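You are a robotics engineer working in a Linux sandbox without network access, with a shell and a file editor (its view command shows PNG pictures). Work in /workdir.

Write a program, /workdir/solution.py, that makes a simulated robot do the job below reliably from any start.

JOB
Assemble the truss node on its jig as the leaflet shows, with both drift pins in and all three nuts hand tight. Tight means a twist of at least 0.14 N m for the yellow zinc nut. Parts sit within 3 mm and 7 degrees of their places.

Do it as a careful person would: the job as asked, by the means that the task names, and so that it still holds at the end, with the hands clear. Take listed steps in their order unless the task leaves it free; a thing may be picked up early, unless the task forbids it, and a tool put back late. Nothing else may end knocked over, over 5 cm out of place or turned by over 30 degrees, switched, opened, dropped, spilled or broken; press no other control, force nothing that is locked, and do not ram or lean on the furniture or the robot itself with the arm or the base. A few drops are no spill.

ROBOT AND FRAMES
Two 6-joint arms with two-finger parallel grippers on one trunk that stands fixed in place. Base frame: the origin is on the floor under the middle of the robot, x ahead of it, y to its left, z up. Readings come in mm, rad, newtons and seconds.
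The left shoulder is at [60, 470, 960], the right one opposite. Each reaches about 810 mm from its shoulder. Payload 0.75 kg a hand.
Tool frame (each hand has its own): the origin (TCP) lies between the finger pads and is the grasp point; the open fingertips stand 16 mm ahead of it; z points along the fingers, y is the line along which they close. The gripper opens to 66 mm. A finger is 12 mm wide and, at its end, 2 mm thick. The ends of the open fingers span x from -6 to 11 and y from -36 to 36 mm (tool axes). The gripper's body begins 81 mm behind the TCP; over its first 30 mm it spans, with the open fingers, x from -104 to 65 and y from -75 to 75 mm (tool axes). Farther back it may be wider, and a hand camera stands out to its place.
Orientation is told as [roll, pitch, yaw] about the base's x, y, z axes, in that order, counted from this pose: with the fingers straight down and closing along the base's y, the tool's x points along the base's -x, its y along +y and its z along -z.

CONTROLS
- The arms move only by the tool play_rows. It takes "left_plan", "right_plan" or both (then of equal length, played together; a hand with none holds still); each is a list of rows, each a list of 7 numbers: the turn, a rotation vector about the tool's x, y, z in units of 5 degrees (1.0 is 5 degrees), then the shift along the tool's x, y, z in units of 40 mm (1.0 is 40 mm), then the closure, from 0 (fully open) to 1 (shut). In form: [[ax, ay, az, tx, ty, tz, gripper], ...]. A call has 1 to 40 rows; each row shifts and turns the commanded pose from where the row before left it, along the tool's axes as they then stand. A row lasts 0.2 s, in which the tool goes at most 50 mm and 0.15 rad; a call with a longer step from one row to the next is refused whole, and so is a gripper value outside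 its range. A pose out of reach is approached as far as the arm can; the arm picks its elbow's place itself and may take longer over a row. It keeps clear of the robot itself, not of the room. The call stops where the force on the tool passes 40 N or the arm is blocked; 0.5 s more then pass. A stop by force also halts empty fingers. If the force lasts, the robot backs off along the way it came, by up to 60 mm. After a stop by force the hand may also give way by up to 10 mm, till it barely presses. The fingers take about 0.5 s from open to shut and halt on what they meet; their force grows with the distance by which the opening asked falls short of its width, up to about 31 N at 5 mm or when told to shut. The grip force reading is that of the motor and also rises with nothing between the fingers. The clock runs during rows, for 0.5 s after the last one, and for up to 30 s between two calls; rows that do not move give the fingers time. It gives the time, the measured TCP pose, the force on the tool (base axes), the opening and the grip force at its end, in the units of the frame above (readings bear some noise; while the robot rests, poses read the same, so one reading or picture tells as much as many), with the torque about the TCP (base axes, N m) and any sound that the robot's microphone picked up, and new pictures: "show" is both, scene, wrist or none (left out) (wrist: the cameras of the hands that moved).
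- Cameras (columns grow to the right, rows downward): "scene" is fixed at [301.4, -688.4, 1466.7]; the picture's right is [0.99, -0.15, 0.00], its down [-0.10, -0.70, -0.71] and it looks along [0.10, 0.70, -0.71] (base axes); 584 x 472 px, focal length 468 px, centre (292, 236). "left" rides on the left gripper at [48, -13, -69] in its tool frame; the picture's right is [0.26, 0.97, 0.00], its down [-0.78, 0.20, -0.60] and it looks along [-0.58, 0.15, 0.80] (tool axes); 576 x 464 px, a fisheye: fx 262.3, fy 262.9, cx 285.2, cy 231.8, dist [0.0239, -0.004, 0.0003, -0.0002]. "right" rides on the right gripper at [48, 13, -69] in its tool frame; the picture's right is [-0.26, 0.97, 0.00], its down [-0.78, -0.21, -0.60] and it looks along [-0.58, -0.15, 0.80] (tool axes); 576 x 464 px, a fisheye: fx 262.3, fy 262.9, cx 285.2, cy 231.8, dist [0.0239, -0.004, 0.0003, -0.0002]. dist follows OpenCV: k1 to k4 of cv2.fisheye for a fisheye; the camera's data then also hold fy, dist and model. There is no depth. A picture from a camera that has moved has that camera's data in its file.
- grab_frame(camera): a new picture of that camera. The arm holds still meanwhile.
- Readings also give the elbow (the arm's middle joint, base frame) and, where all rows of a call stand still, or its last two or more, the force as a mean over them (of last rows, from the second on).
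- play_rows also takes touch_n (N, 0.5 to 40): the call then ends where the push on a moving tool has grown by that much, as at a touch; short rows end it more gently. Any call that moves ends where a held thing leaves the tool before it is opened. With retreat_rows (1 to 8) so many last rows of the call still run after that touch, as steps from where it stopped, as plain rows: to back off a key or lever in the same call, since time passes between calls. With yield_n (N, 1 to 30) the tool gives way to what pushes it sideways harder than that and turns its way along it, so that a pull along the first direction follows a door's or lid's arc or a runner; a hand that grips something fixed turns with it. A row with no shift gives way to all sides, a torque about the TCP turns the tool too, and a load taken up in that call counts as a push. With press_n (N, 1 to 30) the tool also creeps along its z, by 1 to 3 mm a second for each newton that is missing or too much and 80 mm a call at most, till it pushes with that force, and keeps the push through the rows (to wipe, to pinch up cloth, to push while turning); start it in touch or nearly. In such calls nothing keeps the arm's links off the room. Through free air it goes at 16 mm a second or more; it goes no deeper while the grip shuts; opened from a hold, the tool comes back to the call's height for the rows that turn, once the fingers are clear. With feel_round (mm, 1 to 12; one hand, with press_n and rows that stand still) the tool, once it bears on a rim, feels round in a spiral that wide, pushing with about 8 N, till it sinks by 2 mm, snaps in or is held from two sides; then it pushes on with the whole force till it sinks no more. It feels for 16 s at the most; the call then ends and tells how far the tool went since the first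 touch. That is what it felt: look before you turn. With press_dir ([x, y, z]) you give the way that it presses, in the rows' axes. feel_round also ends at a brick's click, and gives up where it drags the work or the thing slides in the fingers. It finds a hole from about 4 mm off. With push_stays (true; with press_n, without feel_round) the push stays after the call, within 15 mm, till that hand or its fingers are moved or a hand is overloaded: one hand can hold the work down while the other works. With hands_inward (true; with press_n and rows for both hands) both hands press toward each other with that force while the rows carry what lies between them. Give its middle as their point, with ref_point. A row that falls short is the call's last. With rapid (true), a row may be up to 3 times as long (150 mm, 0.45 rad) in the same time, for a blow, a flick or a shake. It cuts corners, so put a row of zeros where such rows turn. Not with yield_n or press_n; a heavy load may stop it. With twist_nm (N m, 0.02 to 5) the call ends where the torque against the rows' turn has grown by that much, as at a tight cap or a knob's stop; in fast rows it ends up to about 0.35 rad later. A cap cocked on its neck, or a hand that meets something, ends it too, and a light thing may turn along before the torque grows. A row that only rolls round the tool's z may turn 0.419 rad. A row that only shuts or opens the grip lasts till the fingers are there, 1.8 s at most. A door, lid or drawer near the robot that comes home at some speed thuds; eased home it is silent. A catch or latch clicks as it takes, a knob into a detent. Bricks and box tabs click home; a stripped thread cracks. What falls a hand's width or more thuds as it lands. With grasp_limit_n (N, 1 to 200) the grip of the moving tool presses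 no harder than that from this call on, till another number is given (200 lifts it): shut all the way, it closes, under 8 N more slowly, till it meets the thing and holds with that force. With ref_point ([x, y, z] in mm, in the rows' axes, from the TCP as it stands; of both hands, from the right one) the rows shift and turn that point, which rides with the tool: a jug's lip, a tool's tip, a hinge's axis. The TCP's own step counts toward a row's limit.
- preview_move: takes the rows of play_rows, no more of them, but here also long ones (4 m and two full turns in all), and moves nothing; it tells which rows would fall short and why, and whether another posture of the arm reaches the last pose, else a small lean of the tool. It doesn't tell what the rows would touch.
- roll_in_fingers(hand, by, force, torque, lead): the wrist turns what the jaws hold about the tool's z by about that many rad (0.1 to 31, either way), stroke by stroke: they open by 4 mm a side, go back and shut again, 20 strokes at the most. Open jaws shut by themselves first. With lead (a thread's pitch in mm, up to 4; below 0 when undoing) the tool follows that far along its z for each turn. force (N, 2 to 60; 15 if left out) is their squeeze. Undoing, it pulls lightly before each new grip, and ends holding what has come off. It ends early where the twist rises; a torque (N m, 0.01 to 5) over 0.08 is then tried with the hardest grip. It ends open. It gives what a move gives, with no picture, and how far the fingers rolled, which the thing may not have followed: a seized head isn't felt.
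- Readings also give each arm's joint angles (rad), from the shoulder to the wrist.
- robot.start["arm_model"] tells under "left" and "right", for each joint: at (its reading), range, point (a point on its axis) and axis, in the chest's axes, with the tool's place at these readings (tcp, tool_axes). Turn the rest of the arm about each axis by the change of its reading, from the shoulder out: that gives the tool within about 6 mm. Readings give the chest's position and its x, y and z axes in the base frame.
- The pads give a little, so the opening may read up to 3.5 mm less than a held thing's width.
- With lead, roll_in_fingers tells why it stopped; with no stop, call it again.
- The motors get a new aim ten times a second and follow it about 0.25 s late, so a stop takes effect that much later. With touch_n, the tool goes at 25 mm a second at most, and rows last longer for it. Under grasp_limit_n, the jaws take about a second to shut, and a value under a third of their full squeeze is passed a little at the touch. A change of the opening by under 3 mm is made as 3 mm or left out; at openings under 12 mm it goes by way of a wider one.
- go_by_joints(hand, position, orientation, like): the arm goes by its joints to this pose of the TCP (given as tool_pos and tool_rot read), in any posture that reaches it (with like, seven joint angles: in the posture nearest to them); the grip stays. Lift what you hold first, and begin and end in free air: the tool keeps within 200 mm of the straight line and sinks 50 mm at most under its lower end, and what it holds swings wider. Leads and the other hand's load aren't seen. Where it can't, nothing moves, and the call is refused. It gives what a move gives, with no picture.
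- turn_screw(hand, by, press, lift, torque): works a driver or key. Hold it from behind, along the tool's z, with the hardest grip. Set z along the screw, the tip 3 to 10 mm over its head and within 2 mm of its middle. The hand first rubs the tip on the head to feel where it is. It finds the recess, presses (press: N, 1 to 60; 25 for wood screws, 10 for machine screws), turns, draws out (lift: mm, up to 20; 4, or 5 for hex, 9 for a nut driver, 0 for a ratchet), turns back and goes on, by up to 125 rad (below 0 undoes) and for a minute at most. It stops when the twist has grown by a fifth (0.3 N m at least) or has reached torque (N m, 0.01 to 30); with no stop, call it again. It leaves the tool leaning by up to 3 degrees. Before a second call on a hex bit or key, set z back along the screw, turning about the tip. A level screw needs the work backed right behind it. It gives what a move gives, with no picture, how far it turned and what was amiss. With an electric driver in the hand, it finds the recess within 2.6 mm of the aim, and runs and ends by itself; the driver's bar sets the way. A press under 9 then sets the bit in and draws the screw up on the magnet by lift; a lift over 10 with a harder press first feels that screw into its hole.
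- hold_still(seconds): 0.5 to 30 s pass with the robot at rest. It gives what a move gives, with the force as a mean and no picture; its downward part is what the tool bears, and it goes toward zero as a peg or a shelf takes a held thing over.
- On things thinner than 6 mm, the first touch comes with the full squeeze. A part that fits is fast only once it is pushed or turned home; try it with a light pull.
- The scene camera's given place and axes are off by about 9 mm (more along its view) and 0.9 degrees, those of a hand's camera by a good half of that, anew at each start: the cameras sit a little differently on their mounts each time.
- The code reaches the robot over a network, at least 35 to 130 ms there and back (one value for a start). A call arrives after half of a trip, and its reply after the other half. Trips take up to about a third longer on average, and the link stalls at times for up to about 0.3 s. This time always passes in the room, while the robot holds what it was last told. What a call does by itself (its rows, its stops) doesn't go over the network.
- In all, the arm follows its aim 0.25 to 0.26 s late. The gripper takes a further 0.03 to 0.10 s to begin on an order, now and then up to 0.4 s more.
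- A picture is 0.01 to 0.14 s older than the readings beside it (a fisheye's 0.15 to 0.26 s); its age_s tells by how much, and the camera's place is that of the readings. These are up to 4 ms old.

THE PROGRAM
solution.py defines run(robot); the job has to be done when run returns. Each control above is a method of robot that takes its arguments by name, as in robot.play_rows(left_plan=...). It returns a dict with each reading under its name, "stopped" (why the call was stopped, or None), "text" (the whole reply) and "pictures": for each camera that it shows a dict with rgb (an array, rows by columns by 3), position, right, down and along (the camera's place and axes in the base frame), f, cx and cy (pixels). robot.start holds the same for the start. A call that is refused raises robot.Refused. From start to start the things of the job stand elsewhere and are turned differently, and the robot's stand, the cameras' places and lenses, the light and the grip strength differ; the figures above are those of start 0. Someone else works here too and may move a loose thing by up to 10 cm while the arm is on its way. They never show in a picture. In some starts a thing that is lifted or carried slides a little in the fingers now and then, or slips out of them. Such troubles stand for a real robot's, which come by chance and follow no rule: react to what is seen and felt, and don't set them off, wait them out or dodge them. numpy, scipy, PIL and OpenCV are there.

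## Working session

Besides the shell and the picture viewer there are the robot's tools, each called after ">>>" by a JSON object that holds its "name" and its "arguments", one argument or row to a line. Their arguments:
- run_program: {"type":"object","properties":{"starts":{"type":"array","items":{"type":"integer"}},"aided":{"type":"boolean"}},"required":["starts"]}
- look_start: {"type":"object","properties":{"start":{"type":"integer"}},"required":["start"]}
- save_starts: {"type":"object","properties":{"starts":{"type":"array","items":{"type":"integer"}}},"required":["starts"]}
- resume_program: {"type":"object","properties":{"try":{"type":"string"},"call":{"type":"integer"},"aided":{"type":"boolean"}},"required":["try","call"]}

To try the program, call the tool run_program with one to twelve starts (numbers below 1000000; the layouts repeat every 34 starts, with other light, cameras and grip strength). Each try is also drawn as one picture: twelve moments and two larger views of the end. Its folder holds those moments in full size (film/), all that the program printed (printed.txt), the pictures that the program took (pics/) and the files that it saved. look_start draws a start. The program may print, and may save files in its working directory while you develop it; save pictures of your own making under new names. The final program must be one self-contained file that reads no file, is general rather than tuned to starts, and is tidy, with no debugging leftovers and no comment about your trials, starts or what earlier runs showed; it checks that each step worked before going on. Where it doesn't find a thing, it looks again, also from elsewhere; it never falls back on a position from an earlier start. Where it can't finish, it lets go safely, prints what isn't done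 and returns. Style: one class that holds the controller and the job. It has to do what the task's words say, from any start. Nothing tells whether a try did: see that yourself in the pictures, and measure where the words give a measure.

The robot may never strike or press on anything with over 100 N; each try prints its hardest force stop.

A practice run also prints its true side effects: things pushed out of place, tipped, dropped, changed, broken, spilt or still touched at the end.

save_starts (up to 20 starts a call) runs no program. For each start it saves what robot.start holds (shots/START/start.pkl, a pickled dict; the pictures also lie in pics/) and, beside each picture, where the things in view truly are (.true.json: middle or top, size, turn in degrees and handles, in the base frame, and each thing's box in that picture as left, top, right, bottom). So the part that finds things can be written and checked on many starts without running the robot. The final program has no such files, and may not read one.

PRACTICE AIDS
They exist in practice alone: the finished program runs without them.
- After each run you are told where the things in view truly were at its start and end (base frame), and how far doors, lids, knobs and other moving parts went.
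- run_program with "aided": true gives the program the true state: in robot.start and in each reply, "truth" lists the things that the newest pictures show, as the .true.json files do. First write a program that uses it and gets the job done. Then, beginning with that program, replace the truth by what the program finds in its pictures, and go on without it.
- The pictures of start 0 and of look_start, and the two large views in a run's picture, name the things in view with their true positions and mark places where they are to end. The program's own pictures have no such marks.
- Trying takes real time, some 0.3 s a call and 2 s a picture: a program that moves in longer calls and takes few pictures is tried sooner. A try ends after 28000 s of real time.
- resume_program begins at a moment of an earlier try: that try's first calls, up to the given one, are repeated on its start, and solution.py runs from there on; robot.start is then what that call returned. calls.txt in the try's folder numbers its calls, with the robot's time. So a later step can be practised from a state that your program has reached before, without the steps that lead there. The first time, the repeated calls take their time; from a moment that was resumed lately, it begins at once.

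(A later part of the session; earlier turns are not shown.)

```bash
cd /workdir && ls && wc -l geo.py vis.py arm.py things.py job.py && awk 'length>120 {print FILENAME": "FNR}' geo.py vis.py arm.py things.py job.py; cat tmp/s2.py; cat mk.sh
```

```text
arm.py
base.py
dbg.py
dev.py
geo.py
job.py
kin.py
mk.sh
montage.py
old
pics
plot.py
replay.py
res.sh
runs
shots
show.py
solution.py
src
start0
things.py
tmp
views.py
vis.py
  257 geo.py
  255 vis.py
  133 arm.py
  202 things.py
 1048 job.py
 1895 total
"""offline survey test: s2.py run..."""
from replay import *
def survey(run):
    log=load(run); calls=[e for e in log if e['name']!='note']
    class R:
        start=calls[0]['o']
        def grab_frame(s,camera): return s.o
    r=R(); j=TrussJob(r); views=[]
    for i,e in enumerate(calls):
        if e['name']=='grab_frame' and len(views)<8:
            j.take_readings(calls[i-1]['o']); r.o=full(e['o']); views.append(j.snap(j.arms[e['k']['camera']=='right']))
    assert j.find_jig(views)
    views=[j.place_view(v) for v in views]
    frame,score=j.find_upright(LEAFLET,views,(560,-300,-0.5),(850,300,0.5))
    if score>1: j.leaflet=Record(kind=LEAFLET,frame=frame); j.furniture.append(j.leaflet)
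    j.find_parts(views,KINDS); return j,views
if __name__=='__main__':
  for run in sys.argv[1:]:
    t0=time.time(); j,views=survey(run); T=truth(int(run.split('start')[1])%34)
    def err(p):
        tt=np.array([t['centre'] for t in T if t['name']==NAMES[p.kind.name]]).reshape(-1,3); return length(tt-place_of(p.frame)).min(initial=999)
    bad=['%s%.0f/%.2f/%.0f°%s'%(p.kind.name,p.score,p.share,lean(p.frame)/DEGREE,place_of(p.frame).round()) for p in j.parts if err(p)>20]
    print(run,'%.0fs'%(time.time()-t0),len(j.furniture),'missing',[k.name for k in KINDS if j.missing(k)],'false',bad,'weakest %.0f'%min(p.score for p in j.parts if err(p)<=20),flush=True)
#!/bin/bash
cd /workdir
{ cat geo.py; for f in vis.py arm.py things.py job.py; do tail -n +2 $f; done; cat /dev/null "$@"; } > solution.py
python -c "import ast;ast.parse(open('solution.py').read())"
```

```bash
cd /workdir && cat job.py
```

```text
from things import *


# ---------------------------------------------------------------- the job

class TrussJob:
    """Both arms, what is known of the bench, and the steps of the leaflet."""

    SURVEY = [(320, 110, 960, -20), (490, 110, 960, -30), (570, 370, 960, 0), (380, 390, 960, 0)]
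    PARKING = (330, 450, 950, 0)
    HOVER = 45.0  # how far above its grip the hand looks at a part
    GAP = 5.0  # between a part and each finger, before the grip
    ASIDE = [(0, 0), (0, 0), (1.2, 0), (-1.2, 0), (0, 1.2), (0, -1.2)]  # where the tries at a stud or socket aim
    TRIES = 25  # moves and searches for one step
    TIGHT = 0.2  # N m: the 0.14 that is asked for, and a margin for the wrist's friction

    def __init__(self, robot):
        self.robot, self.random = robot, np.random.default_rng(0)
        self.arms = [self.make_arm('left', 1, 0), self.make_arm('right', -1, 12)]
        self.steps, self.leaflet, self.furniture, self.parts, self.lost = make_steps(), None, [], [], None
        self.drags = []
        self.clear_calibration()
        self.take_readings(robot.start)

    # ------------------------------------------------------------ moving

    @staticmethod
    def make_arm(name, side, first):
        return Record(name=name, side=side, shoulder=np.array([60.0, 470 * side, 960]),
                      slot=slice(first, first + 6), camera_slot=slice(first + 6, first + 12),
                      aim=None, drift=np.zeros(6), stickiness=np.ones(6),
                      opening=WIDEST, held=None, load=0.0, parked=True, mishaps=[])

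    def take_readings(self, reply):
        for arm in self.arms:
            arm.joints, arm.width = read_joints(arm, reply), reply[arm.name + '_width']
            arm.twist = -forward(arm, arm.joints)[:3, 2] @ reply[arm.name + '_ft_torque']

    def tool(self, arm):
        return forward(arm, arm.joints + arm.offsets)

    def solve(self, arm, tools):
        """The joint readings at which the tool truly has these poses."""
        return backward(arm, tools) - arm.offsets

    def lead(self, arm, joints):
        """How far the aims must lead these joint angles, friction aside."""
        return arm.drift + sag(arm, joints)

    def play(self, arm, aims, opening, **stops):
        """Sends the motors through these aims, one to a row if the step allows; gives why they stopped, or None."""
        way = [arm.aim]
        for aim in aims:
            step = to_twist(inverse(forward(arm, way[-1])) @ forward(arm, aim))
            lift = np.interp(shoulder_load(arm, aim, arm.load), (12, 13.5, SHOULDER_LIMIT), (0.11, 0.035, 0.012))
            count = max(length(step[:3]) / 46, length(step[3:]) / 0.14, (way[-1] - aim)[1] / lift)
            way += list(np.linspace(way[-1], aim, 2 + int(count))[1:])
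        for first in range(0, len(way) - 1, 40):
            batch = np.array(way[first:first + 41])
            tools = forward(arm, batch)
            steps = to_twist(inverse(tools[:-1]) @ tools[1:])
            rows = np.c_[steps[:, 3:] / (5 * DEGREE), steps[:, :3] / 40, np.full(len(steps), 1 - opening / WIDEST)]
            reply = self.robot.play_rows(**{arm.name + '_plan': rows.tolist()}, **stops)
            self.take_readings(reply)
            arm.aim, arm.opening = batch[-1], opening
            if reply['stopped'] or 'out of reach' in reply['text']:
                self.set_aim(arm, arm.joints + sag(arm, arm.joints))
                return reply['stopped'] or 'short of its aim'
        return None

    def jump(self, arm, aim):
        """Sends the motors straight to an aim near by, more exactly than rows do; gives why they stopped, or None."""
        tool = forward(arm, aim)
        angles = Rotation.from_matrix((tool @ DOWN)[:3, :3]).as_euler('xyz')
        try:
            reply = self.robot.go_by_joints(hand=arm.name, position=place_of(tool).tolist(),
                                            orientation=angles.tolist(), like=np.insert(aim, 2, 0).tolist())
        except self.robot.Refused:
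            reply = {**self.robot.hold_still(seconds=0.5), 'stopped': 'kept from its aim'}
        self.take_readings(reply)
        arm.aim = arm.joints if reply['stopped'] else aim
        return reply['stopped']

    def set_aim(self, arm, aim):
        """Rows only add to the commanded pose, so small errors gather in it; this clears them."""
        self.jump(arm, aim)
        arm.drift = np.zeros(6)

    def follow(self, arm, way, pace=28.0, opening=None, free=True, direct=False, **stops):
        """Goes through these joint angles at so many mm a row, with the aims leading by sag and friction.

        A free move teaches the leads, and a stop in it is a mishap; any other move gives why it stopped, or None.
        """
        way = np.vstack([arm.joints, np.clip(way, JOINTS_LOW - 0.08, JOINTS_HIGH + 0.02)])
        tools = forward(arm, way)
        steps = to_twist(inverse(tools[:-1]) @ tools[1:])
        angles = np.maximum(length(steps[:, 3:]), np.abs(np.diff(way, axis=0)).max(1))
        legs = np.maximum(length(steps[:, :3]) / pace, angles / min(0.125, pace / 100))
        along = np.r_[0, np.cumsum(legs + 1e-6)]
        speeds = np.r_[0.3, 0.7, np.ones(int(along[-1])), 0.6, 0.25][-2 - int(2 * along[-1]):]
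        joints = np.array([np.interp(np.cumsum(speeds) / speeds.sum() * along[-1], along, column)
                           for column in way.T]).T
        lean_in = np.clip((arm.aim - arm.joints - self.lead(arm, arm.joints)) / friction(arm, arm.joints), -1, 1)
        aims, turning, run = [], arm.joints, np.zeros(6)
        for row, lead, band in zip(joints, self.lead(arm, joints), friction(arm, joints)):
            moves = (np.abs(row - turning) > 0.001) | ((row - turning) * run > 0)
            run = np.where(moves, np.where((row - turning) * run > 0, run, 0) + row - turning, run)
            lean_in, turning = np.where(moves, np.sign(run), lean_in), np.where(moves, row, turning)
            aims.append(turning + lead + band * lean_in)
        opening = arm.opening if opening is None else opening
        stop = self.jump(arm, aims[-1]) if direct else self.play(arm, aims + aims[-1:], opening, **stops)
        self.loosen(arm, 0.0003 + 0.002 * min(np.abs(way[-1] - way[0]).sum(), 1) if self.jig else 0)
        if free and stop:
            raise RuntimeError(f'the {arm.name} arm was {stop}')
        if free:
            lag, band = arm.aim - arm.joints - self.lead(arm, arm.joints), friction(arm, arm.joints)
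            sliding = np.abs(run) > 0.004
            error = np.clip(lag - np.where(sliding, band * lean_in, np.clip(lag, -band, band)), -0.02, 0.02)
            arm.drift = arm.drift + 0.5 * error
            arm.stickiness += 0.2 * sliding * lean_in * error / np.maximum(band, 0.01)
            arm.stickiness = np.clip(arm.stickiness, 0.6, 1.5)
        return stop

    def go(self, arm, tool, pace=15.0, **options):
        """Takes the tool straight to this pose; elbow and wrist make up for a shoulder too burdened to lift."""
        start, shares = self.tool(arm), np.linspace(0, 1, 7)[1:, None]
        way = self.solve(arm, start @ from_twist(shares * to_twist(inverse(start) @ tool)))
        if shoulder_load(arm, arm.joints, arm.load) > SHOULDER_LIMIT - 0.3:
            slopes = tool_jacobian(arm, arm.joints + arm.offsets) * np.repeat([1, 80], 3)[:, None]
            instead = np.insert(np.linalg.lstsq(np.delete(slopes, 1, 1), -slopes[:, 1], rcond=None)[0], 1, 1)
            way += np.outer(np.maximum(arm.joints[1] - way[:, 1], 0), instead)
        self.follow(arm, way, pace, **options)

    def miss(self, arm, tool, point):
        """How far this point would be from its place, if it rode with the tool to where the tool now is."""
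        return carry(self.tool(arm) @ inverse(tool), [point])[0] - point

    def settle(self, arm, tool, point, within):
        """Comes down to a pose, and again, while the point is further off than so many mm along x, y and z.

        The joints stick and jump in small steps, so each try takes a run-up.
        """
        for again in range(5):
            miss = self.miss(arm, tool, point)
            if length(miss / within) < 1:
                break
            if miss[2] < 6:
                self.go(arm, shift(z=10) @ tool, 8, free=False)
            if not again:
                arm.aim, arm.drift = arm.aim - arm.drift, np.zeros(6)
            self.go(arm, tool, 6, direct=True)

    def travel(self, arm, tool, opening=None):
        """Goes to a pose over everything on the table, no higher than it must."""
        for other in self.arms:
            if other is not arm and not other.parked:
                self.park(other)
        if shoulder_load(arm, arm.joints, arm.load) > SHOULDER_LIMIT:
            self.draw_in(arm)
        self.set_aim(arm, arm.aim - arm.drift)
        ends, hulls = np.array([self.tool(arm), tool]), self.obstacles() if self.jig else []
        points = hand_points(max(arm.opening, arm.width, opening or 0))
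        if arm.held:
            points = np.vstack([points, carry(arm.held.frame, arm.held.kind.points)])
        for rise in (0, 20, 45, 75, 110, 150):
            raised = shift(z=np.maximum(ends[:, 2, 3].min() + rise - ends[:, 2, 3], 0)) @ ends
            way = np.linspace(*self.solve(arm, raised), 30)
            swept = carry(forward(arm, way + arm.offsets), points)
            room = np.minimum(nearness(swept, hulls, 25), swept[..., 2] - TABLE).min(1)
            if (room > np.minimum(np.linspace(10, 80, 30), np.linspace(80, 10, 30)).clip(0, 20)).all():
                break
        arm.parked = False
        self.follow(arm, [*way, self.solve(arm, tool)], 28 if arm.held else 35, opening)

    def lift(self, arm, height):
        self.go(arm, shift(z=height) @ self.tool(arm), 12)

    def draw_in(self, arm):
        """Relieves the shoulder: the elbow lifts the load, the wrist folds it inward, and then the arm comes back."""
        raised = np.r_[arm.joints[:2], max(arm.joints[2] - 0.4, JOINTS_LOW[2] + 0.05), arm.joints[3:]]
        tool, outward = forward(arm, raised), rot_z(-arm.side * raised[0])
        along = (inverse(outward) @ tool)[:3, 2]
        wrist = shift(*place_of(tool) - HAND * tool[:3, 2]) @ outward
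        folded = backward(arm, wrist @ rot_y(np.arctan2(along[0], -along[2]) + 0.25) @ inverse(wrist) @ tool)
        self.follow(arm, [raised, np.r_[raised[:3], folded[3:]]], 20)
        self.follow(arm, arm.joints + (0, -0.3, 0.5, 0, -0.4, 0), 20)

    @staticmethod
    def stand(arm, x, y, z, yaw):
        """An upright pose of the tool, given for the left arm and mirrored for the right."""
        return shift(x, y * arm.side, z) @ rot_z(yaw * arm.side * DEGREE) @ DOWN

    def park(self, arm):
        self.travel(arm, self.stand(arm, *self.PARKING))
        arm.parked = True

    def set_fingers(self, arm, opening):
        self.play(arm, [arm.aim] * 2, opening)

    def set_load(self, arm, load):
        self.loosen(arm, 0.015 * abs(load - arm.load))
        arm.load = load

    # ------------------------------------------------------------ calibrating

    def clear_calibration(self):
        """The covariance, doubt, covers each arm's joint offsets and camera mount, and then the jig's pose."""
        self.jig = None
        self.doubt = block_diag(*[np.eye(6) * (2 * DEGREE) ** 2, spread(5, 0.6)] * 2,
                                spread((15, 15, 0.3), (0.03, 0.03, 3)))
        for arm in self.arms:
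            arm.offsets, arm.camera, arm.gains = np.zeros(6), None, np.ones(3, np.float32)

    def loosen(self, arm, angle):
        """Allows for the joints' offsets changing with posture and load."""
        self.doubt[arm.slot, arm.slot] += np.eye(6) * angle ** 2

    def snap(self, arm):
        view = make_view(self.robot.grab_frame(camera=arm.name)['pictures'][arm.name], arm.gains)
        if arm.camera is None:
            arm.camera = inverse(self.tool(arm)) @ view.frame
        view.arm, view.joints, view.width = arm, arm.joints, arm.width
        return self.place_view(view)

    def place_view(self, view):
        """Puts the view where the latest calibration has it."""
        arm = view.arm
        view.frame = forward(arm, view.joints + arm.offsets) @ arm.camera
        view.fingers = moved_hulls(fingers(view.width).hulls, inverse(arm.camera))
        return view

    def obstacles(self, *ignored):
        """The hulls of the jig, the stands, the leaflet and the parts that lie somewhere, in the base frame."""
        bodies = [self.jig] + self.furniture + [part for part in self.parts if not part.arm]
        return [hull for body in bodies if not any(body is other for other in ignored)
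                for hull in moved_hulls(body.kind.shape.hulls, body.frame)]

    def blockers(self, view, *bodies):
        """What may hide these bodies in this view, in the camera's frame."""
        hulls, held = view.fingers + moved_hulls(self.obstacles(*bodies), inverse(view.frame)), view.arm.held
        if held and held is not bodies[0]:
            hulls += moved_hulls(held.kind.shape.hulls, inverse(view.arm.camera) @ held.frame)
        return hulls

    def match(self, view, kind, guess, doubt, blockers):
        """Fits a shape near a guess in the camera's frame; if that goes badly, its paint is searched for first."""
        fit = track(view, kind.shape, guess, doubt, blockers)
        if fit.share < 0.65:
            start, _ = climb(evidence, [view], kind, view.frame @ guess, doubt, self.random)
            other = track(view, kind.shape, guess, doubt, blockers, start=inverse(view.frame) @ start)
            fit = other if other.count > fit.count else fit
        return fit

    def calibrate(self, view, kind, guess, slope, blockers, least):
        """Learns offsets, mounts and the jig's pose from a fit of the fingers or the jig, if enough edges match."""
        back = adjoint(inverse(guess))
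        slope[:, view.arm.camera_slot] = -back
        expected = slope @ self.doubt @ slope.T + back @ spread(0.15, 0.07) @ back.T
        fit = self.match(view, kind, guess, expected, blockers)
        if fit.share < 0.4 or fit.count < least:
            return False
        change, self.doubt = absorb(self.doubt, slope, expected, guess, fit)
        for arm in self.arms:
            arm.offsets = arm.offsets + change[arm.slot]
            arm.camera = arm.camera @ from_twist(change[arm.camera_slot])
        if self.jig:
            nudge = from_twist(to_twist(self.jig.frame @ from_twist(change[-6:]) @ inverse(self.jig.frame)))
            for body in [self.jig] + self.furniture + [part for part in self.parts if not part.arm]:
                body.frame = nudge @ body.frame
        self.place_view(view)
        return True

    def calibrate_on_fingers(self, view):
        hand = Record(shape=fingers(view.width), probe=finger_probe(view.width))
        bare = Record(**{**vars(view), 'fingers': [], 'open': None})
        return self.calibrate(bare, hand, inverse(view.arm.camera), np.zeros((6, len(self.doubt))), [], 90)
< truncated lines 277-754 >
...part)
        for _ in range(3):
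            arm, seen_from = self.feasible(move, part).arm, move.tool
            self.hover(move, part)
            move = self.feasible(self.plan(part, step, [arm], seen_from), part)
            change = to_twist(inverse(seen_from) @ move.tool)
            if length(change[:3]) < 15 and length(change[3:]) < 0.6:
                break
        else:
            raise RuntimeError(f"the {part.kind.name} wasn't seen clearly")
        tips = self.close_in(arm, move.tool, move.width + 2 * self.GAP)
        self.go(arm, shift(z=-1.0 * (part.kind is WASHER)) @ move.tool, 6, free=False)
        if self.miss(arm, move.tool, tips)[2] > 1.5:
            self.go(arm, shift(z=-1.5) @ move.tool, 4, free=False)
        frame, part.home = inverse(self.tool(arm)) @ part.frame, inverse(self.jig.frame) @ part.frame
        self.set_fingers(arm, 0)
        if not self.grips(arm, move.width, 1.5):
            self.forget(part)
            raise RuntimeError(f'the fingers missed the {part.kind.name}')
        frame[1, 3] = 0
        part.frame, part.doubt, part.width, part.misses = frame, spread(2, 4), move.width, 0
        part.arm, arm.held = arm, part
        self.set_load(arm, part.kind.mass)
        self.lift(arm, 50 if part.kind is PIN else 35)
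        self.see_held(arm)

    @staticmethod
    def grips(arm, width, slack=3.5):
        return -4.5 < arm.width - width < slack

    def see_held(self, arm):
        """Takes a picture to learn where the fingers are over the jig, and how the part, which may slide, sits."""
        part, trials = arm.held, []
        if not self.grips(arm, part.width):
            raise RuntimeError(f"the {part.kind.name} isn't in the {arm.name} hand")
        view, back = self.look(arm), adjoint(inverse(part.frame))
        for slide, pivot, bonus, least in ((1, 0, 1.25, 0), (5, 0, 1, 0), (3, -0.8, 0.9, 0.65), (3, 0.8, 0.9, 0.65)):
            doubt = part.doubt + back @ spread((slide, 0.2, slide), (0.3, 3 * slide, 0.3)) @ back.T
            frame = shift(*TIP) @ rot_y(pivot) @ shift(*-TIP) @ part.frame
            trial = Record(**{**vars(part), 'frame': frame, 'doubt': doubt, 'source': part})
            fit = self.see(view, trial, 0.05)
            trials.append((fit.count * bonus * (fit.share >= least), trial))
            if fit.share > 0.7:
                break
        best = max(trials, key=lambda pair: pair[0])[1]
        part.frame, part.doubt = best.frame, best.doubt

    def tool_for(self, move, rise):
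        """The tool's pose with the held part so far over the move's target."""
        return shift(z=rise) @ self.jig.frame @ move.target @ inverse(move.arm.held.frame)

    def place(self, move):
        """Sets the held part down at the move's target, over its stud or into its socket if it has one."""
        arm, part, step = move.arm, move.arm.held, move.step
        entry = step.entry if step else 0
        self.travel(arm, self.tool_for(move, entry + 26))
        self.see_held(arm)
        self.go(arm, self.tool_for(move, entry + (13 if step else 6)), 10)
        if step and not self.enter(move):
            step.misses, part.misses = step.misses + 1, part.misses + 1
            raise RuntimeError(f"the {step.name} didn't go on")
        if step and step.turn:
            self.go(arm, self.tool(arm), free=False)
            frame = self.on_stud(step, THREAD, heading(self.tool(arm) @ part.frame))
        else:
            self.go(arm, self.tool_for(move, -1.5), 6, free=False)
            if not step and length(place_of(self.tool(arm)) - place_of(self.tool_for(move, 0))) > 12:
                raise RuntimeError(f"the {part.kind.name} couldn't be put down")
            self.set_load(arm, 0)
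            self.go(arm, self.tool_for(move, -1.5), 6, free=False)
            frame = self.jig.frame @ (step.frame if step else move.target)
        part.frame, part.arm, arm.held = frame, None, None
        self.set_load(arm, 0)
        self.let_go(arm, part.width)
        if step and step.shows:
            self.confirm(arm, part, spread(0.7, 1.5))

    def enter(self, move):
        """One try at getting the held part onto its stud, into its socket or into the thread."""
        arm, step = move.arm, move.step
        axis, aside = place_of(self.jig.frame @ step.axis), shift(*self.ASIDE[step.misses % len(self.ASIDE)])
        self.see_held(arm)
        over = aside @ self.tool_for(move, step.entry + 3)
        self.settle(arm, over, axis, (0.65, 0.65, 2.5))
        if length(self.miss(arm, over, axis)[:2]) > 3:
            return False
        if step.turn:
            return self.catch_thread(arm, shift(z=-7.5) @ over, axis, step.turn)
        for push in (8, 13):
            self.go(arm, aside @ self.tool_for(move, step.entry - push), 4, free=False)
            self.see_held(arm)
            depth = -self.miss(arm, self.tool_for(move, step.entry), axis)[2]
            if not 1.5 < depth < 5:
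                break
        return depth >= 5

    def catch_thread(self, arm, pressed, axis, turn):
        """Presses the held nut on its stud and turns it; it has caught if a light pull then doesn't take it along."""
        self.go(arm, pressed, 4, free=False)
        self.swing(arm, pressed, axis, turn, 6, free=False)
        low = self.tool(arm)
        self.go(arm, shift(z=6) @ low, 4, free=False)
        if self.miss(arm, low, axis)[2] < 3:
            return True
        self.go(arm, shift(z=16) @ low, 4, free=False)
        return self.miss(arm, low, axis)[2] < 8 or not self.grips(arm, arm.held.width)

    def let_go(self, arm, width):
        self.set_fingers(arm, min(width + 2 * self.GAP, WIDEST))
        self.go(arm, shift(z=self.HOVER) @ self.tool(arm), 12)
        self.set_fingers(arm, WIDEST)

    # ------------------------------------------------------------ running a nut down

    def on_stud(self, step, height, yaw):
        """The pose of a step's nut so far over its seat."""
        return shift(*place_of(self.jig.frame @ step.frame @ shift(z=height))) @ rot_z(yaw)

    def swing(self, arm, tool, axis, angle, pace=15.0, sink=0.0, **options):
        """Takes the tool from this pose clockwise round an upright axis, sinking so far on the way."""
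        shares = np.linspace(0, 1, 2 + int(abs(angle) / 0.1))
        tools = shift(*axis) @ shift(z=-sink * shares) @ rot_z(-angle * shares) @ shift(*-axis) @ tool
        return self.follow(arm, self.solve(arm, tools), pace, **options)

    def tighten(self, nut, step):
        """Runs a nut down stroke by stroke, till the wrist's torque shows it tight."""
        strokes = self.feasible(self.plan_strokes(nut), nut)
        arm, wide, tight, stops = strokes.arm, SPANNER.widths[0] + 14, False, 0
        height = place_of(inverse(self.jig.frame @ step.frame) @ nut.frame)[2]
        start = (strokes.first - heading(nut.frame) + 0.1) % FLAT - 0.1

        def nut_at(angle):
            return self.on_stud(step, max(height, 0), strokes.first - angle)

        self.travel(arm, shift(z=20) @ nut_at(start) @ strokes.grip, wide)
        self.look(arm)
        axis = place_of(nut_at(0))
        while height > -2 * PITCH and stops < 6:
            self.settle(arm, nut_at(start) @ strokes.grip, axis, (2.5, 2.5, 2))
            self.set_fingers(arm, 0)
            if not self.grips(arm, SPANNER.widths[0]):
                self.forget(nut)
                raise RuntimeError(f'the fingers missed the {step.name}')
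            span = max(strokes.span - start, 0.3)
            stop = self.swing(arm, nut_at(start) @ strokes.grip, axis, span, 6 if height < LEAD * (span + 1) else 15,
                              np.clip(height, 0, LEAD * span), free=False, twist_nm=0.15)
            stops += bool(stop)
            tight = (stop or arm.twist > 0.15) and self.proof_twist(arm, axis) > self.TIGHT
            reached = (strokes.first - heading(self.tool(arm) @ inverse(strokes.grip)) + 0.5) % (2 * np.pi) - 0.5
            height -= LEAD * max(reached - start, 0.3)
            nut.frame, start = nut_at(reached), (reached + 0.1) % FLAT - 0.1
            if tight:
                break
            self.set_fingers(arm, wide)
            self.set_aim(arm, arm.aim - arm.drift)
            self.swing(arm, nut.frame @ strokes.grip, axis, start - reached)
        self.let_go(arm, SPANNER.widths[0])
        self.confirm(arm, nut, spread((0.3, 0.3, 2), (0.5, 0.5, 12)))
        nut.fast = tight and self.misfit(nut, step.frame) < 3

    def proof_twist(self, arm, axis):
        """Turns a little further in steps, and gives the torque that the nut bore, in N m."""
        tool, twists = self.tool(arm), []
        for angle in np.arange(4) * 0.05:
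            self.swing(arm, shift(*axis) @ rot_z(-angle) @ shift(*-axis) @ tool, axis, 0.05, free=False)
            twists.append(arm.twist)
        self.go(arm, self.tool(arm), free=False)
        return np.mean(sorted(twists)[-2:])

    # ------------------------------------------------------------ the leaflet's steps

    def misfit(self, part, frame):
        """How far a part's ends are from where they would be at this pose on the jig."""
        ends = part.kind.ends
        return length(carry(self.jig.frame @ frame @ part.kind.twins, ends) - carry(part.frame, ends)).max(1).min()

    def is_placed(self, part, step):
        if part.arm:
            return False
        if step.turn:
            return min(self.misfit(part, shift(z=rise) @ step.frame) for rise in range(0, 13, 2)) < 4.5
        return self.misfit(part, step.frame) < 2.5

    def is_in_the_way(self, part, step):
        """Whether a loose part lies where this step's part is to go, or would be hard to take from there afterwards."""
        future = moved_hulls(step.kind.shape.hulls, self.jig.frame @ step.frame)
        above = carry(shift(z=np.arange(0, 40, 8)) @ part.frame, part.kind.points)
        gap, hulls = nearness(above, future, 60).min(), self.obstacles(part)
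        if not 4 < gap < 60:
            return gap < 60
        before, after = (self.grip_costs(part.kind, part.frame[None], around)[0] for around in (hulls, hulls + future))
        return after > before + 1 or np.isinf(after)

    def choose(self, step):
        """The part to move next: the one in the hand, one in the way, or the handiest of the step's kind."""
        loose = [part for part in self.parts if not part.step]
        own = [part for part in loose if part.kind is step.kind]
        urgent = [part for part in loose if part.arm or part.kind is step.kind and self.is_placed(part, step)]
        urgent = urgent or [part for part in loose if part.kind is not step.kind and self.is_in_the_way(part, step)]
        if urgent or len(own) < 2:
            return next(iter(urgent + own), None)
        return min(own, key=lambda part: self.plan(part, step, self.arms).cost + self.misfit(part, step.frame) / 500)

    def attempt(self, step):
        """One move toward a step: a search, a part taken to its place or to a spot, or a nut run down.

        A nut that is still missing is looked for at the step's place before that is covered.
        """
        if not self.jig:
            self.survey()
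        if self.lost:
            self.search(*self.lost)
        if step.tries == 1 and self.missing(NUT):
            self.search(NUT, place_of(self.jig.frame @ step.frame))
        part = self.part_at(step) or self.choose(step)
        if not part:
            self.search(step.kind)
            if step.turn and step.tries > 1 and not self.choose(step):
                # A nut may not show against the yellow brace, so the fingers feel for it on the stud.
                frame = self.on_stud(step, 0, 0)
                self.parts.append(Record(kind=NUT, frame=frame, arm=None, step=step.name, fast=False))
        elif part.step:
            self.tighten(part, step)
        else:
            goal = step if part.kind is step.kind else None
            if not (goal and self.is_placed(part, step)):
                self.move(part, goal)
            if goal and self.is_placed(part, step):
                part.step, part.fast = step.name, not step.turn

    def move(self, part, step):
        """Takes a part toward its step's place, or aside; after three misses it is put down for a new grip."""
        if not part.arm:
            if self.free_up(part):
                return
            self.pick(part, step)
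        self.place(self.plan(part, step if part.misses < 3 else None, [part.arm]))
        if part.misses >= 3 and part.kind is PIN:
            self.review_braces()

    def review_braces(self):
        """A brace that has been turned away from its socket has to be laid again."""
        for step in self.steps:
            brace = self.part_at(step)
            if brace and 'brace' in step.name:
                for view in self.look_near(place_of(brace.frame))[-1:]:
                    self.inspect(view, brace)
                if not self.is_placed(brace, step):
                    brace.step = None

    def part_at(self, step):
        return next((part for part in self.parts if part.step == step.name), None)

    def undone(self):
        return [step for step in self.steps if not any(part.step == step.name and part.fast for part in self.parts)]

    def recover(self):
        """After a mishap: forgets what has left a hand, opens empty fingers, and raises a hand that is low."""
        for arm in self.arms:
            arm.mishaps += [] if arm.parked else [self.tool(arm)]
            if arm.held and not self.grips(arm, arm.held.width):
                self.forget(arm.held)
            if not arm.held and arm.opening < WIDEST:
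                self.set_fingers(arm, min(arm.width + 2 * self.GAP, WIDEST))
            if self.tool(arm)[2, 3] < TABLE + 90:
                self.lift(arm, 35)

    def carefully(self, action, *arguments):
        """Does something; a mishap is reported and recovered from."""
        for move in (lambda: action(*arguments), self.recover, self.recover, self.recover):
            try:
                return move()
            except (RuntimeError, ValueError, self.robot.Refused) as mishap:
                print(mishap)

    def put_down(self, arm):
        if arm.held:
            self.place(self.plan(arm.held, None, [arm]))

    def run(self):
        while self.undone() and self.undone()[0].tries < self.TRIES:
            step = self.undone()[0]
            if not step.tries:
                self.arms[0].mishaps, self.arms[1].mishaps, self.drags = [], [], []
            step.tries += 1
            self.carefully(self.attempt, step)
        for arm in sorted(self.arms, key=lambda arm: arm.parked):
            for action in (self.put_down, self.put_down, self.park):
                self.carefully(action, arm)
        left = [step.name for step in self.undone()]
        print('Not done: ' + ', '.join(left) if left else 'The truss node is assembled.')


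def run(robot):
    TrussJob(robot).run()
```

```bash
cd /workdir && sed -n 275,520p job.py
```

```text
        bare = Record(**{**vars(view), 'fingers': [], 'open': None})
        return self.calibrate(bare, hand, inverse(view.arm.camera), np.zeros((6, len(self.doubt))), [], 90)

    def calibrate_on_jig(self, view, least):
        """A hand with a pin often sees little of the jig, so the braces on it then serve as well."""
        arm, guess = view.arm, inverse(self.place_view(view).frame) @ self.jig.frame
        pinning = arm.held and arm.held.kind is PIN
        braces = [part for part in self.parts if pinning and part.step and 'brace' in part.step]
        shape = join(JIG.shape, *(moved(part.kind.shape, inverse(self.jig.frame) @ part.frame) for part in braces))
        slope = np.eye(len(self.doubt))[-6:]
        slope[:, arm.slot] = -adjoint(inverse(arm.camera @ guess)) @ tool_jacobian(arm, view.joints + arm.offsets)
        blockers = self.blockers(view, self.jig, *braces)
        return self.calibrate(view, Record(shape=shape, probe=JIG.probe), guess, slope, blockers, least)

    def find_upright(self, kind, views, low, high):
        """The best pose on the table, within these bounds of x, y and yaw, and its evidence."""
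        x, y, yaw = self.random.uniform(low, high, (3000, 3)).T
        poses = shift(x, y, TABLE) @ rot_z(yaw)
        start = poses[evidence(views, kind, poses).argmax()]
        return climb(evidence, views, kind, start, spread((15, 20, 0.01), (0.01, 0.01, 4)), self.random)

    def find_jig(self, views):
        """Finds the cameras' mounts from the fingers, then the jig, and from that the joints' offsets."""
        for view in views:
            self.calibrate_on_fingers(view)
        frame, score = self.find_upright(JIG, [self.place_view(view) for view in views], (250, -250, -0.4),
                                         (500, 250, 0.4))
        if score < 1:
            return False
        self.jig = Record(kind=JIG, frame=frame)
        views = sorted(views, key=lambda view: -evidence([view], JIG, frame[None])[0])
        for arm in self.arms:
            self.balance(arm, [view for view in views if view.arm is arm])
        missed = [view for view in views if not self.calibrate_on_jig(view, 200)]
        missed = [view for view in missed if not self.calibrate_on_jig(view, 60)]
        return all(sum(view.arm is arm for view in views) > sum(view.arm is arm for view in missed)
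                   for arm in self.arms)

    def balance(self, arm, views):
        """Sets the camera's colour gains so that the jig's two paints look as they should."""
        logs = []
        for paint in (BLUE, RED):
            points = carry(self.jig.frame, JIG.probe.points[(JIG.probe.paint == paint) & (JIG.probe.weight > 0)])
            colours = np.vstack([colours_at(view, points, paint) for view in views])
            if len(colours) < 10:
                return
            logs.append(np.median(np.log(colours + 4), 0))
        gains = np.exp(JIG_COLOUR - np.mean(logs, 0)).astype(np.float32)
        arm.gains = arm.gains * gains
        for view in views:
            view.rgb, view.paints = view.rgb * gains, None

    # ------------------------------------------------------------ finding the parts

    def see(self, view, part, noise=0.15):
        """Fits a part to a view whose own place is good to so many mm, and takes the result if it is sound."""
        guess = inverse(view.arm.camera if part.arm else view.frame) @ part.frame
        back = adjoint(inverse(guess))
        expected = part.doubt + back @ spread(noise, noise / 5) @ back.T
        fit = self.match(view, part.kind, guess, expected, self.blockers(view, part.source or part))
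        if fit.share > 0.35 and fit.count > 8:
            change, part.doubt = absorb(part.doubt, np.eye(6), expected, guess, fit)
            part.frame = part.frame @ from_twist(change)
        return fit

    def examine(self, kind, frame, views, mm, noise, source=None):
        """The best fit to the views of a part that lies near this pose: flat or upright, unless it plainly leans."""
        weights = np.array([evidence([view], kind, frame[None])[0] for view in views])
        views = [views[i] for i in np.argsort(-weights)[:3] if weights[i] > 0.25 * weights.max()] or views[:1]
        starts, flats = [(start, 1.0) for start in frame @ kind.variants], levelled(frame) @ kind.variants
        if kind is TUBE:
            clear, doubt = self.without_alike(views, kind, source), spread((3 * mm, 1.5 * mm, 1.5 * mm), (12, 5, 5))
            starts = [climb(overlap, clear, kind, start, doubt, self.random, 9, 64) for start, _ in starts]
            starts = [(start, 1.0) for start, _ in sorted(starts, key=lambda pair: -pair[1])[:3]]
        elif kind is not PIN or lean(frame) < 25 * DEGREE:
            starts += [(flat, 1.5 if lean(frame) < 20 * DEGREE else 1.1) for flat in flats]
        if kind is not TUBE and lean(frame) > 45 * DEGREE:
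            starts += [(tipped(frame, turn), 1.0) for turn in (-0.4, 0, 0.4)]
        if kind is WASHER or kind is NUT:
            starts += [(mirrored(flat, place_of(views[0].frame)), 0.8) for flat in flats]
        trials = []
        for start, bonus in starts:
            tilt = 0.3 if bonus > 1 else 10
            trial = Record(kind=kind, frame=start, doubt=spread(mm, (tilt, tilt, 10)), arm=None, source=source,
                           step=None, fast=False)
            fits = [self.see(view, trial, noise) for view in views]
            trial.count = sum(fit.count for fit in fits)
            trial.share = trial.count / max(sum(fit.seen for fit in fits), 12)
            if kind is TUBE:
                bonus -= 0.7 * paint_share(views, carry(trial.frame, ring(circle(3, 8, (*kind.holes, 0)), 2)), RED)
            trials.append((trial.count * trial.share ** 2 * bonus, trial))
        return max(trials, key=lambda pair: pair[0])[1]

    def without_alike(self, views, kind, *ignored):
        """Copies of the views in which known things of this kind's paint don't count."""
        alike = [hull for hull in self.obstacles(*ignored)
                 if hull.paint == kind.paint or (hull.paint, kind.paint) == (YELLOW, ZINC)]
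        return [without(view, alike) for view in views]

    def candidates(self, kind, views):
        """Poses where the views show the paint and outline of this kind, the likeliest first."""
        obstacles, views, poses, doubts, found = self.obstacles(), self.without_alike(views, kind), [], [], []
        for stance, low, high in kind.stances:
            count, rise = (20 if kind.half.max() < 20 else 100), np.abs(stance[2, :3]) @ kind.half / 2
            spots = np.vstack([painted_spots(view, kind.paint, TABLE + low, TABLE + high + rise, kind.area, count,
                                             self.random) for view in views])
            spots = spots[(np.abs(spots[:, :2] - (500, 0)) < (370, 700)).all(1) & (distance(spots, obstacles) > -3)]
            spots[:, 2] = np.minimum(spots[:, 2], TABLE + high)
            if kind is NUT:
                spots = spots[self.gaps(spots - (0, 0, 2 * rise), self.leaflet) < 8]
            poses += list(shift(*spots.T) @ rot_z(self.random.uniform(0, 2 * np.pi, len(spots))) @ stance)
            doubts += [spread(np.minimum(2 + kind.half / 8, (high - low) / 2), 2 if high - low < 5 else 8)] * len(spots)
        poses = np.reshape(poses, (-1, 4, 4))
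        shown = np.array([~hidden(place_of(view.frame), place_of(poses), obstacles, -3) for view in views])
        scores = (shown * [evidence([view], kind, poses) for view in views]).sum(0)
        while len(found) < 3 * kind.count + 2 and scores.max(initial=0) > 0.15:
            best = scores.argmax()
            clear = list(compress(views, shown[:, best]))
            found.append(climb(evidence, clear, kind, poses[best], doubts[best], self.random, 8, 100))
            near = distance(carry(inverse(found[-1][0]), place_of(poses)), kind.shape.hulls) < 8
            near |= length(place_of(poses) - place_of(poses[best])) < 12
            scores[near & (np.abs(lean(poses) - lean(poses[best])) < 1)] = 0
        return sorted(found, key=lambda pair: -pair[1])

    def gaps(self, points, *ignored):
        """How far each point is from the table and from all that stands on it."""
        return np.minimum(distance(points, self.obstacles(*ignored)), points[..., 2] - TABLE)

    def is_free(self, kind, frame):
        """Whether a part could be at this pose: not within another thing, and not one that is known already."""
        inside = self.gaps(carry(frame, kind.probe.points[kind.probe.weight > 0])) < -4
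        others = [length(place_of(part.frame) - place_of(frame)) for part in self.parts
                  if part.kind is kind and not part.arm]
        return inside.mean() < (0.55 if kind is PIN and lean(frame) < 0.3 else 0.25) and min(others, default=99) > 15

    def likelihood(self, part):
        """How likely a part is to lie as it seems to: best on a seat, and hardly in the air."""
        seats = [carry(body.frame, [seat])[0] for body in self.furniture
                 for kind, seat in body.kind.seats if kind is part.kind]
        if part.kind is PIN:
            seats += list(place_of(self.jig.frame @ SOCKETS @ shift(z=55)))
        if any(length(seat - place_of(part.frame)) < 12 for seat in seats):
            return 4.0
        afloat = self.gaps(carry(part.frame, part.kind.points), self.leaflet).min()
        usual = lean(part.frame) > 0.5 if part.kind is PIN and len(seats) > 2 else lean(part.frame) < 0.2
        resting = ramp(afloat, 13, 4) if part.kind is NUT else ramp(afloat, 60, 18)
        return resting * (1 if usual else 0.4 if part.kind is PIN else 0.7)

    def missing(self, kind):
        return kind.count - sum(part.kind is kind for part in self.parts)

    def find_parts(self, views, kinds):
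        """Adds the missing parts of these kinds that the views show."""
        for kind in filter(self.missing, kinds):
            found = []
            for frame, score in self.candidates(kind, views):
                if score > 0.4:
                    part = self.examine(kind, frame, views, 4, 1.0)
                    part.score = part.count * score * self.likelihood(part)
                    found.append(part)
            for part in sorted(found, key=lambda part: -part.score):
                if self.missing(kind) and part.share > 0.3 and part.score > 0 and self.is_free(kind, part.frame):
                    self.parts.append(part)
            self.find_stands()

    def find_stands(self):
        """Places each stand so that as many loose parts as possible lie on its seats."""
        for stand in (HOLDER, REST):
            pairs = [(np.array(seat), place_of(part.frame)) for kind, seat in stand.seats
                     for part in self.parts if part.kind is kind and not part.arm]
            known = next((body for body in self.furniture if body.kind is stand), None)
            frames = [known.frame] if known else []
            for (seat_a, at_a), (seat_b, at_b) in combinations(pairs, 2):
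                yaw = wrap(np.arctan2(*(at_b - at_a)[1::-1]) - np.arctan2(*(seat_b - seat_a)[1::-1]))
                if abs(yaw) < 70 * DEGREE and length(seat_b - seat_a) > 1:
                    at, seat = (at_a + at_b)[:2] / 2, (seat_a + seat_b)[:2] / 2
                    frames.append(shift(*at, TABLE) @ rot_z(yaw) @ shift(*-seat))
            counts = [sum(length(carry(frame, [seat])[0] - at) < 7 for seat, at in pairs) for frame in frames]
            if max(counts, default=0) >= 2:
                self.furniture = [body for body in self.furniture if body is not known]
                self.furniture.append(Record(kind=stand, frame=frames[np.argmax(counts)]))

    def look(self, arm):
        view = self.snap(arm)
        self.calibrate_on_jig(view, 15)
        return view

    def look_round(self, arm, aside):
        views = []
        for x, y, z, yaw in self.SURVEY:
            self.travel(arm, shift(*aside) @ self.stand(arm, x, y, z, yaw), WIDEST)
            views.append(self.look(arm) if self.jig else self.snap(arm))
        return views

    def survey(self):
        for arm in self.arms:
            self.set_aim(arm, self.solve(arm, self.stand(arm, *self.PARKING)))
        views = [view for arm in self.arms for view in self.look_round(arm, self.random.uniform(-12, 12, 3))]
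        if not self.find_jig(views):
            self.clear_calibration()
            raise RuntimeError("the jig wasn't found")
        views = [self.place_view(view) for view in views]
        frame, score = self.find_upright(LEAFLET, views, (560, -300, -0.5), (850, 300, 0.5))
        if score > 1:
            self.leaflet = Record(kind=LEAFLET, frame=frame)
            self.furniture.append(self.leaflet)
        self.find_parts(views, KINDS)
        for arm in self.arms[::-1]:
            if any(map(self.missing, KINDS)):
                views += self.look_round(arm, (30, -50 * arm.side, -15))
                self.find_parts([self.place_view(view) for view in views], KINDS)

    def look_near(self, point):
        """Two views of a place from well above it, by the arm that reaches there best."""
        tilts, options = np.arange(0, 60, 10) * DEGREE, []
        for arm in self.arms:
            bearing = np.arctan2(*(point - arm.shoulder)[1::-1])
            tools = (shift(*point) @ rot_z(bearing) @ shift(y=np.array([[-50], [50]])) @ rot_y(-tilts) @ DOWN
                     @ shift(z=-190))
            costs = strain(self.solve(arm, tools)).sum(0) + 4 * tilts ** 2 + 0.5 * arm.parked
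            options.append((costs.min(), arm, tools[:, costs.argmin()]))
        cost, arm, tools = min(options, key=lambda option: option[0])
        views = []
        for tool in tools if np.isfinite(cost) else []:
            self.travel(arm, tool, WIDEST)
            views.append(self.look(arm))
        return views

    def forget(self, part):
        """Drops a part from what is known, keeping only where it last was."""
        self.parts = [other for other in self.parts if other is not part]
        self.lost = part.kind, place_of(self.tool(part.arm) @ part.frame if part.arm else part.frame)
        if part.arm:
            self.set_load(part.arm, 0)
            part.arm.held = None

    def search(self, kind, point=None):
        """Looks for a missing part: first near the point where it was lost, then all round."""
        count, self.lost = self.missing(kind), None
        views = self.look_near(np.r_[point[:2], TABLE + 20]) if point is not None else []
        for arm in [None] + sorted(self.arms, key=lambda arm: arm.parked):
            views += self.look_round(arm, self.random.uniform(-25, 25, 3)) if arm else []
            if views:
                self.find_parts([self.place_view(view) for view in views], [kind])
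            if self.missing(kind) < count:
                break
```

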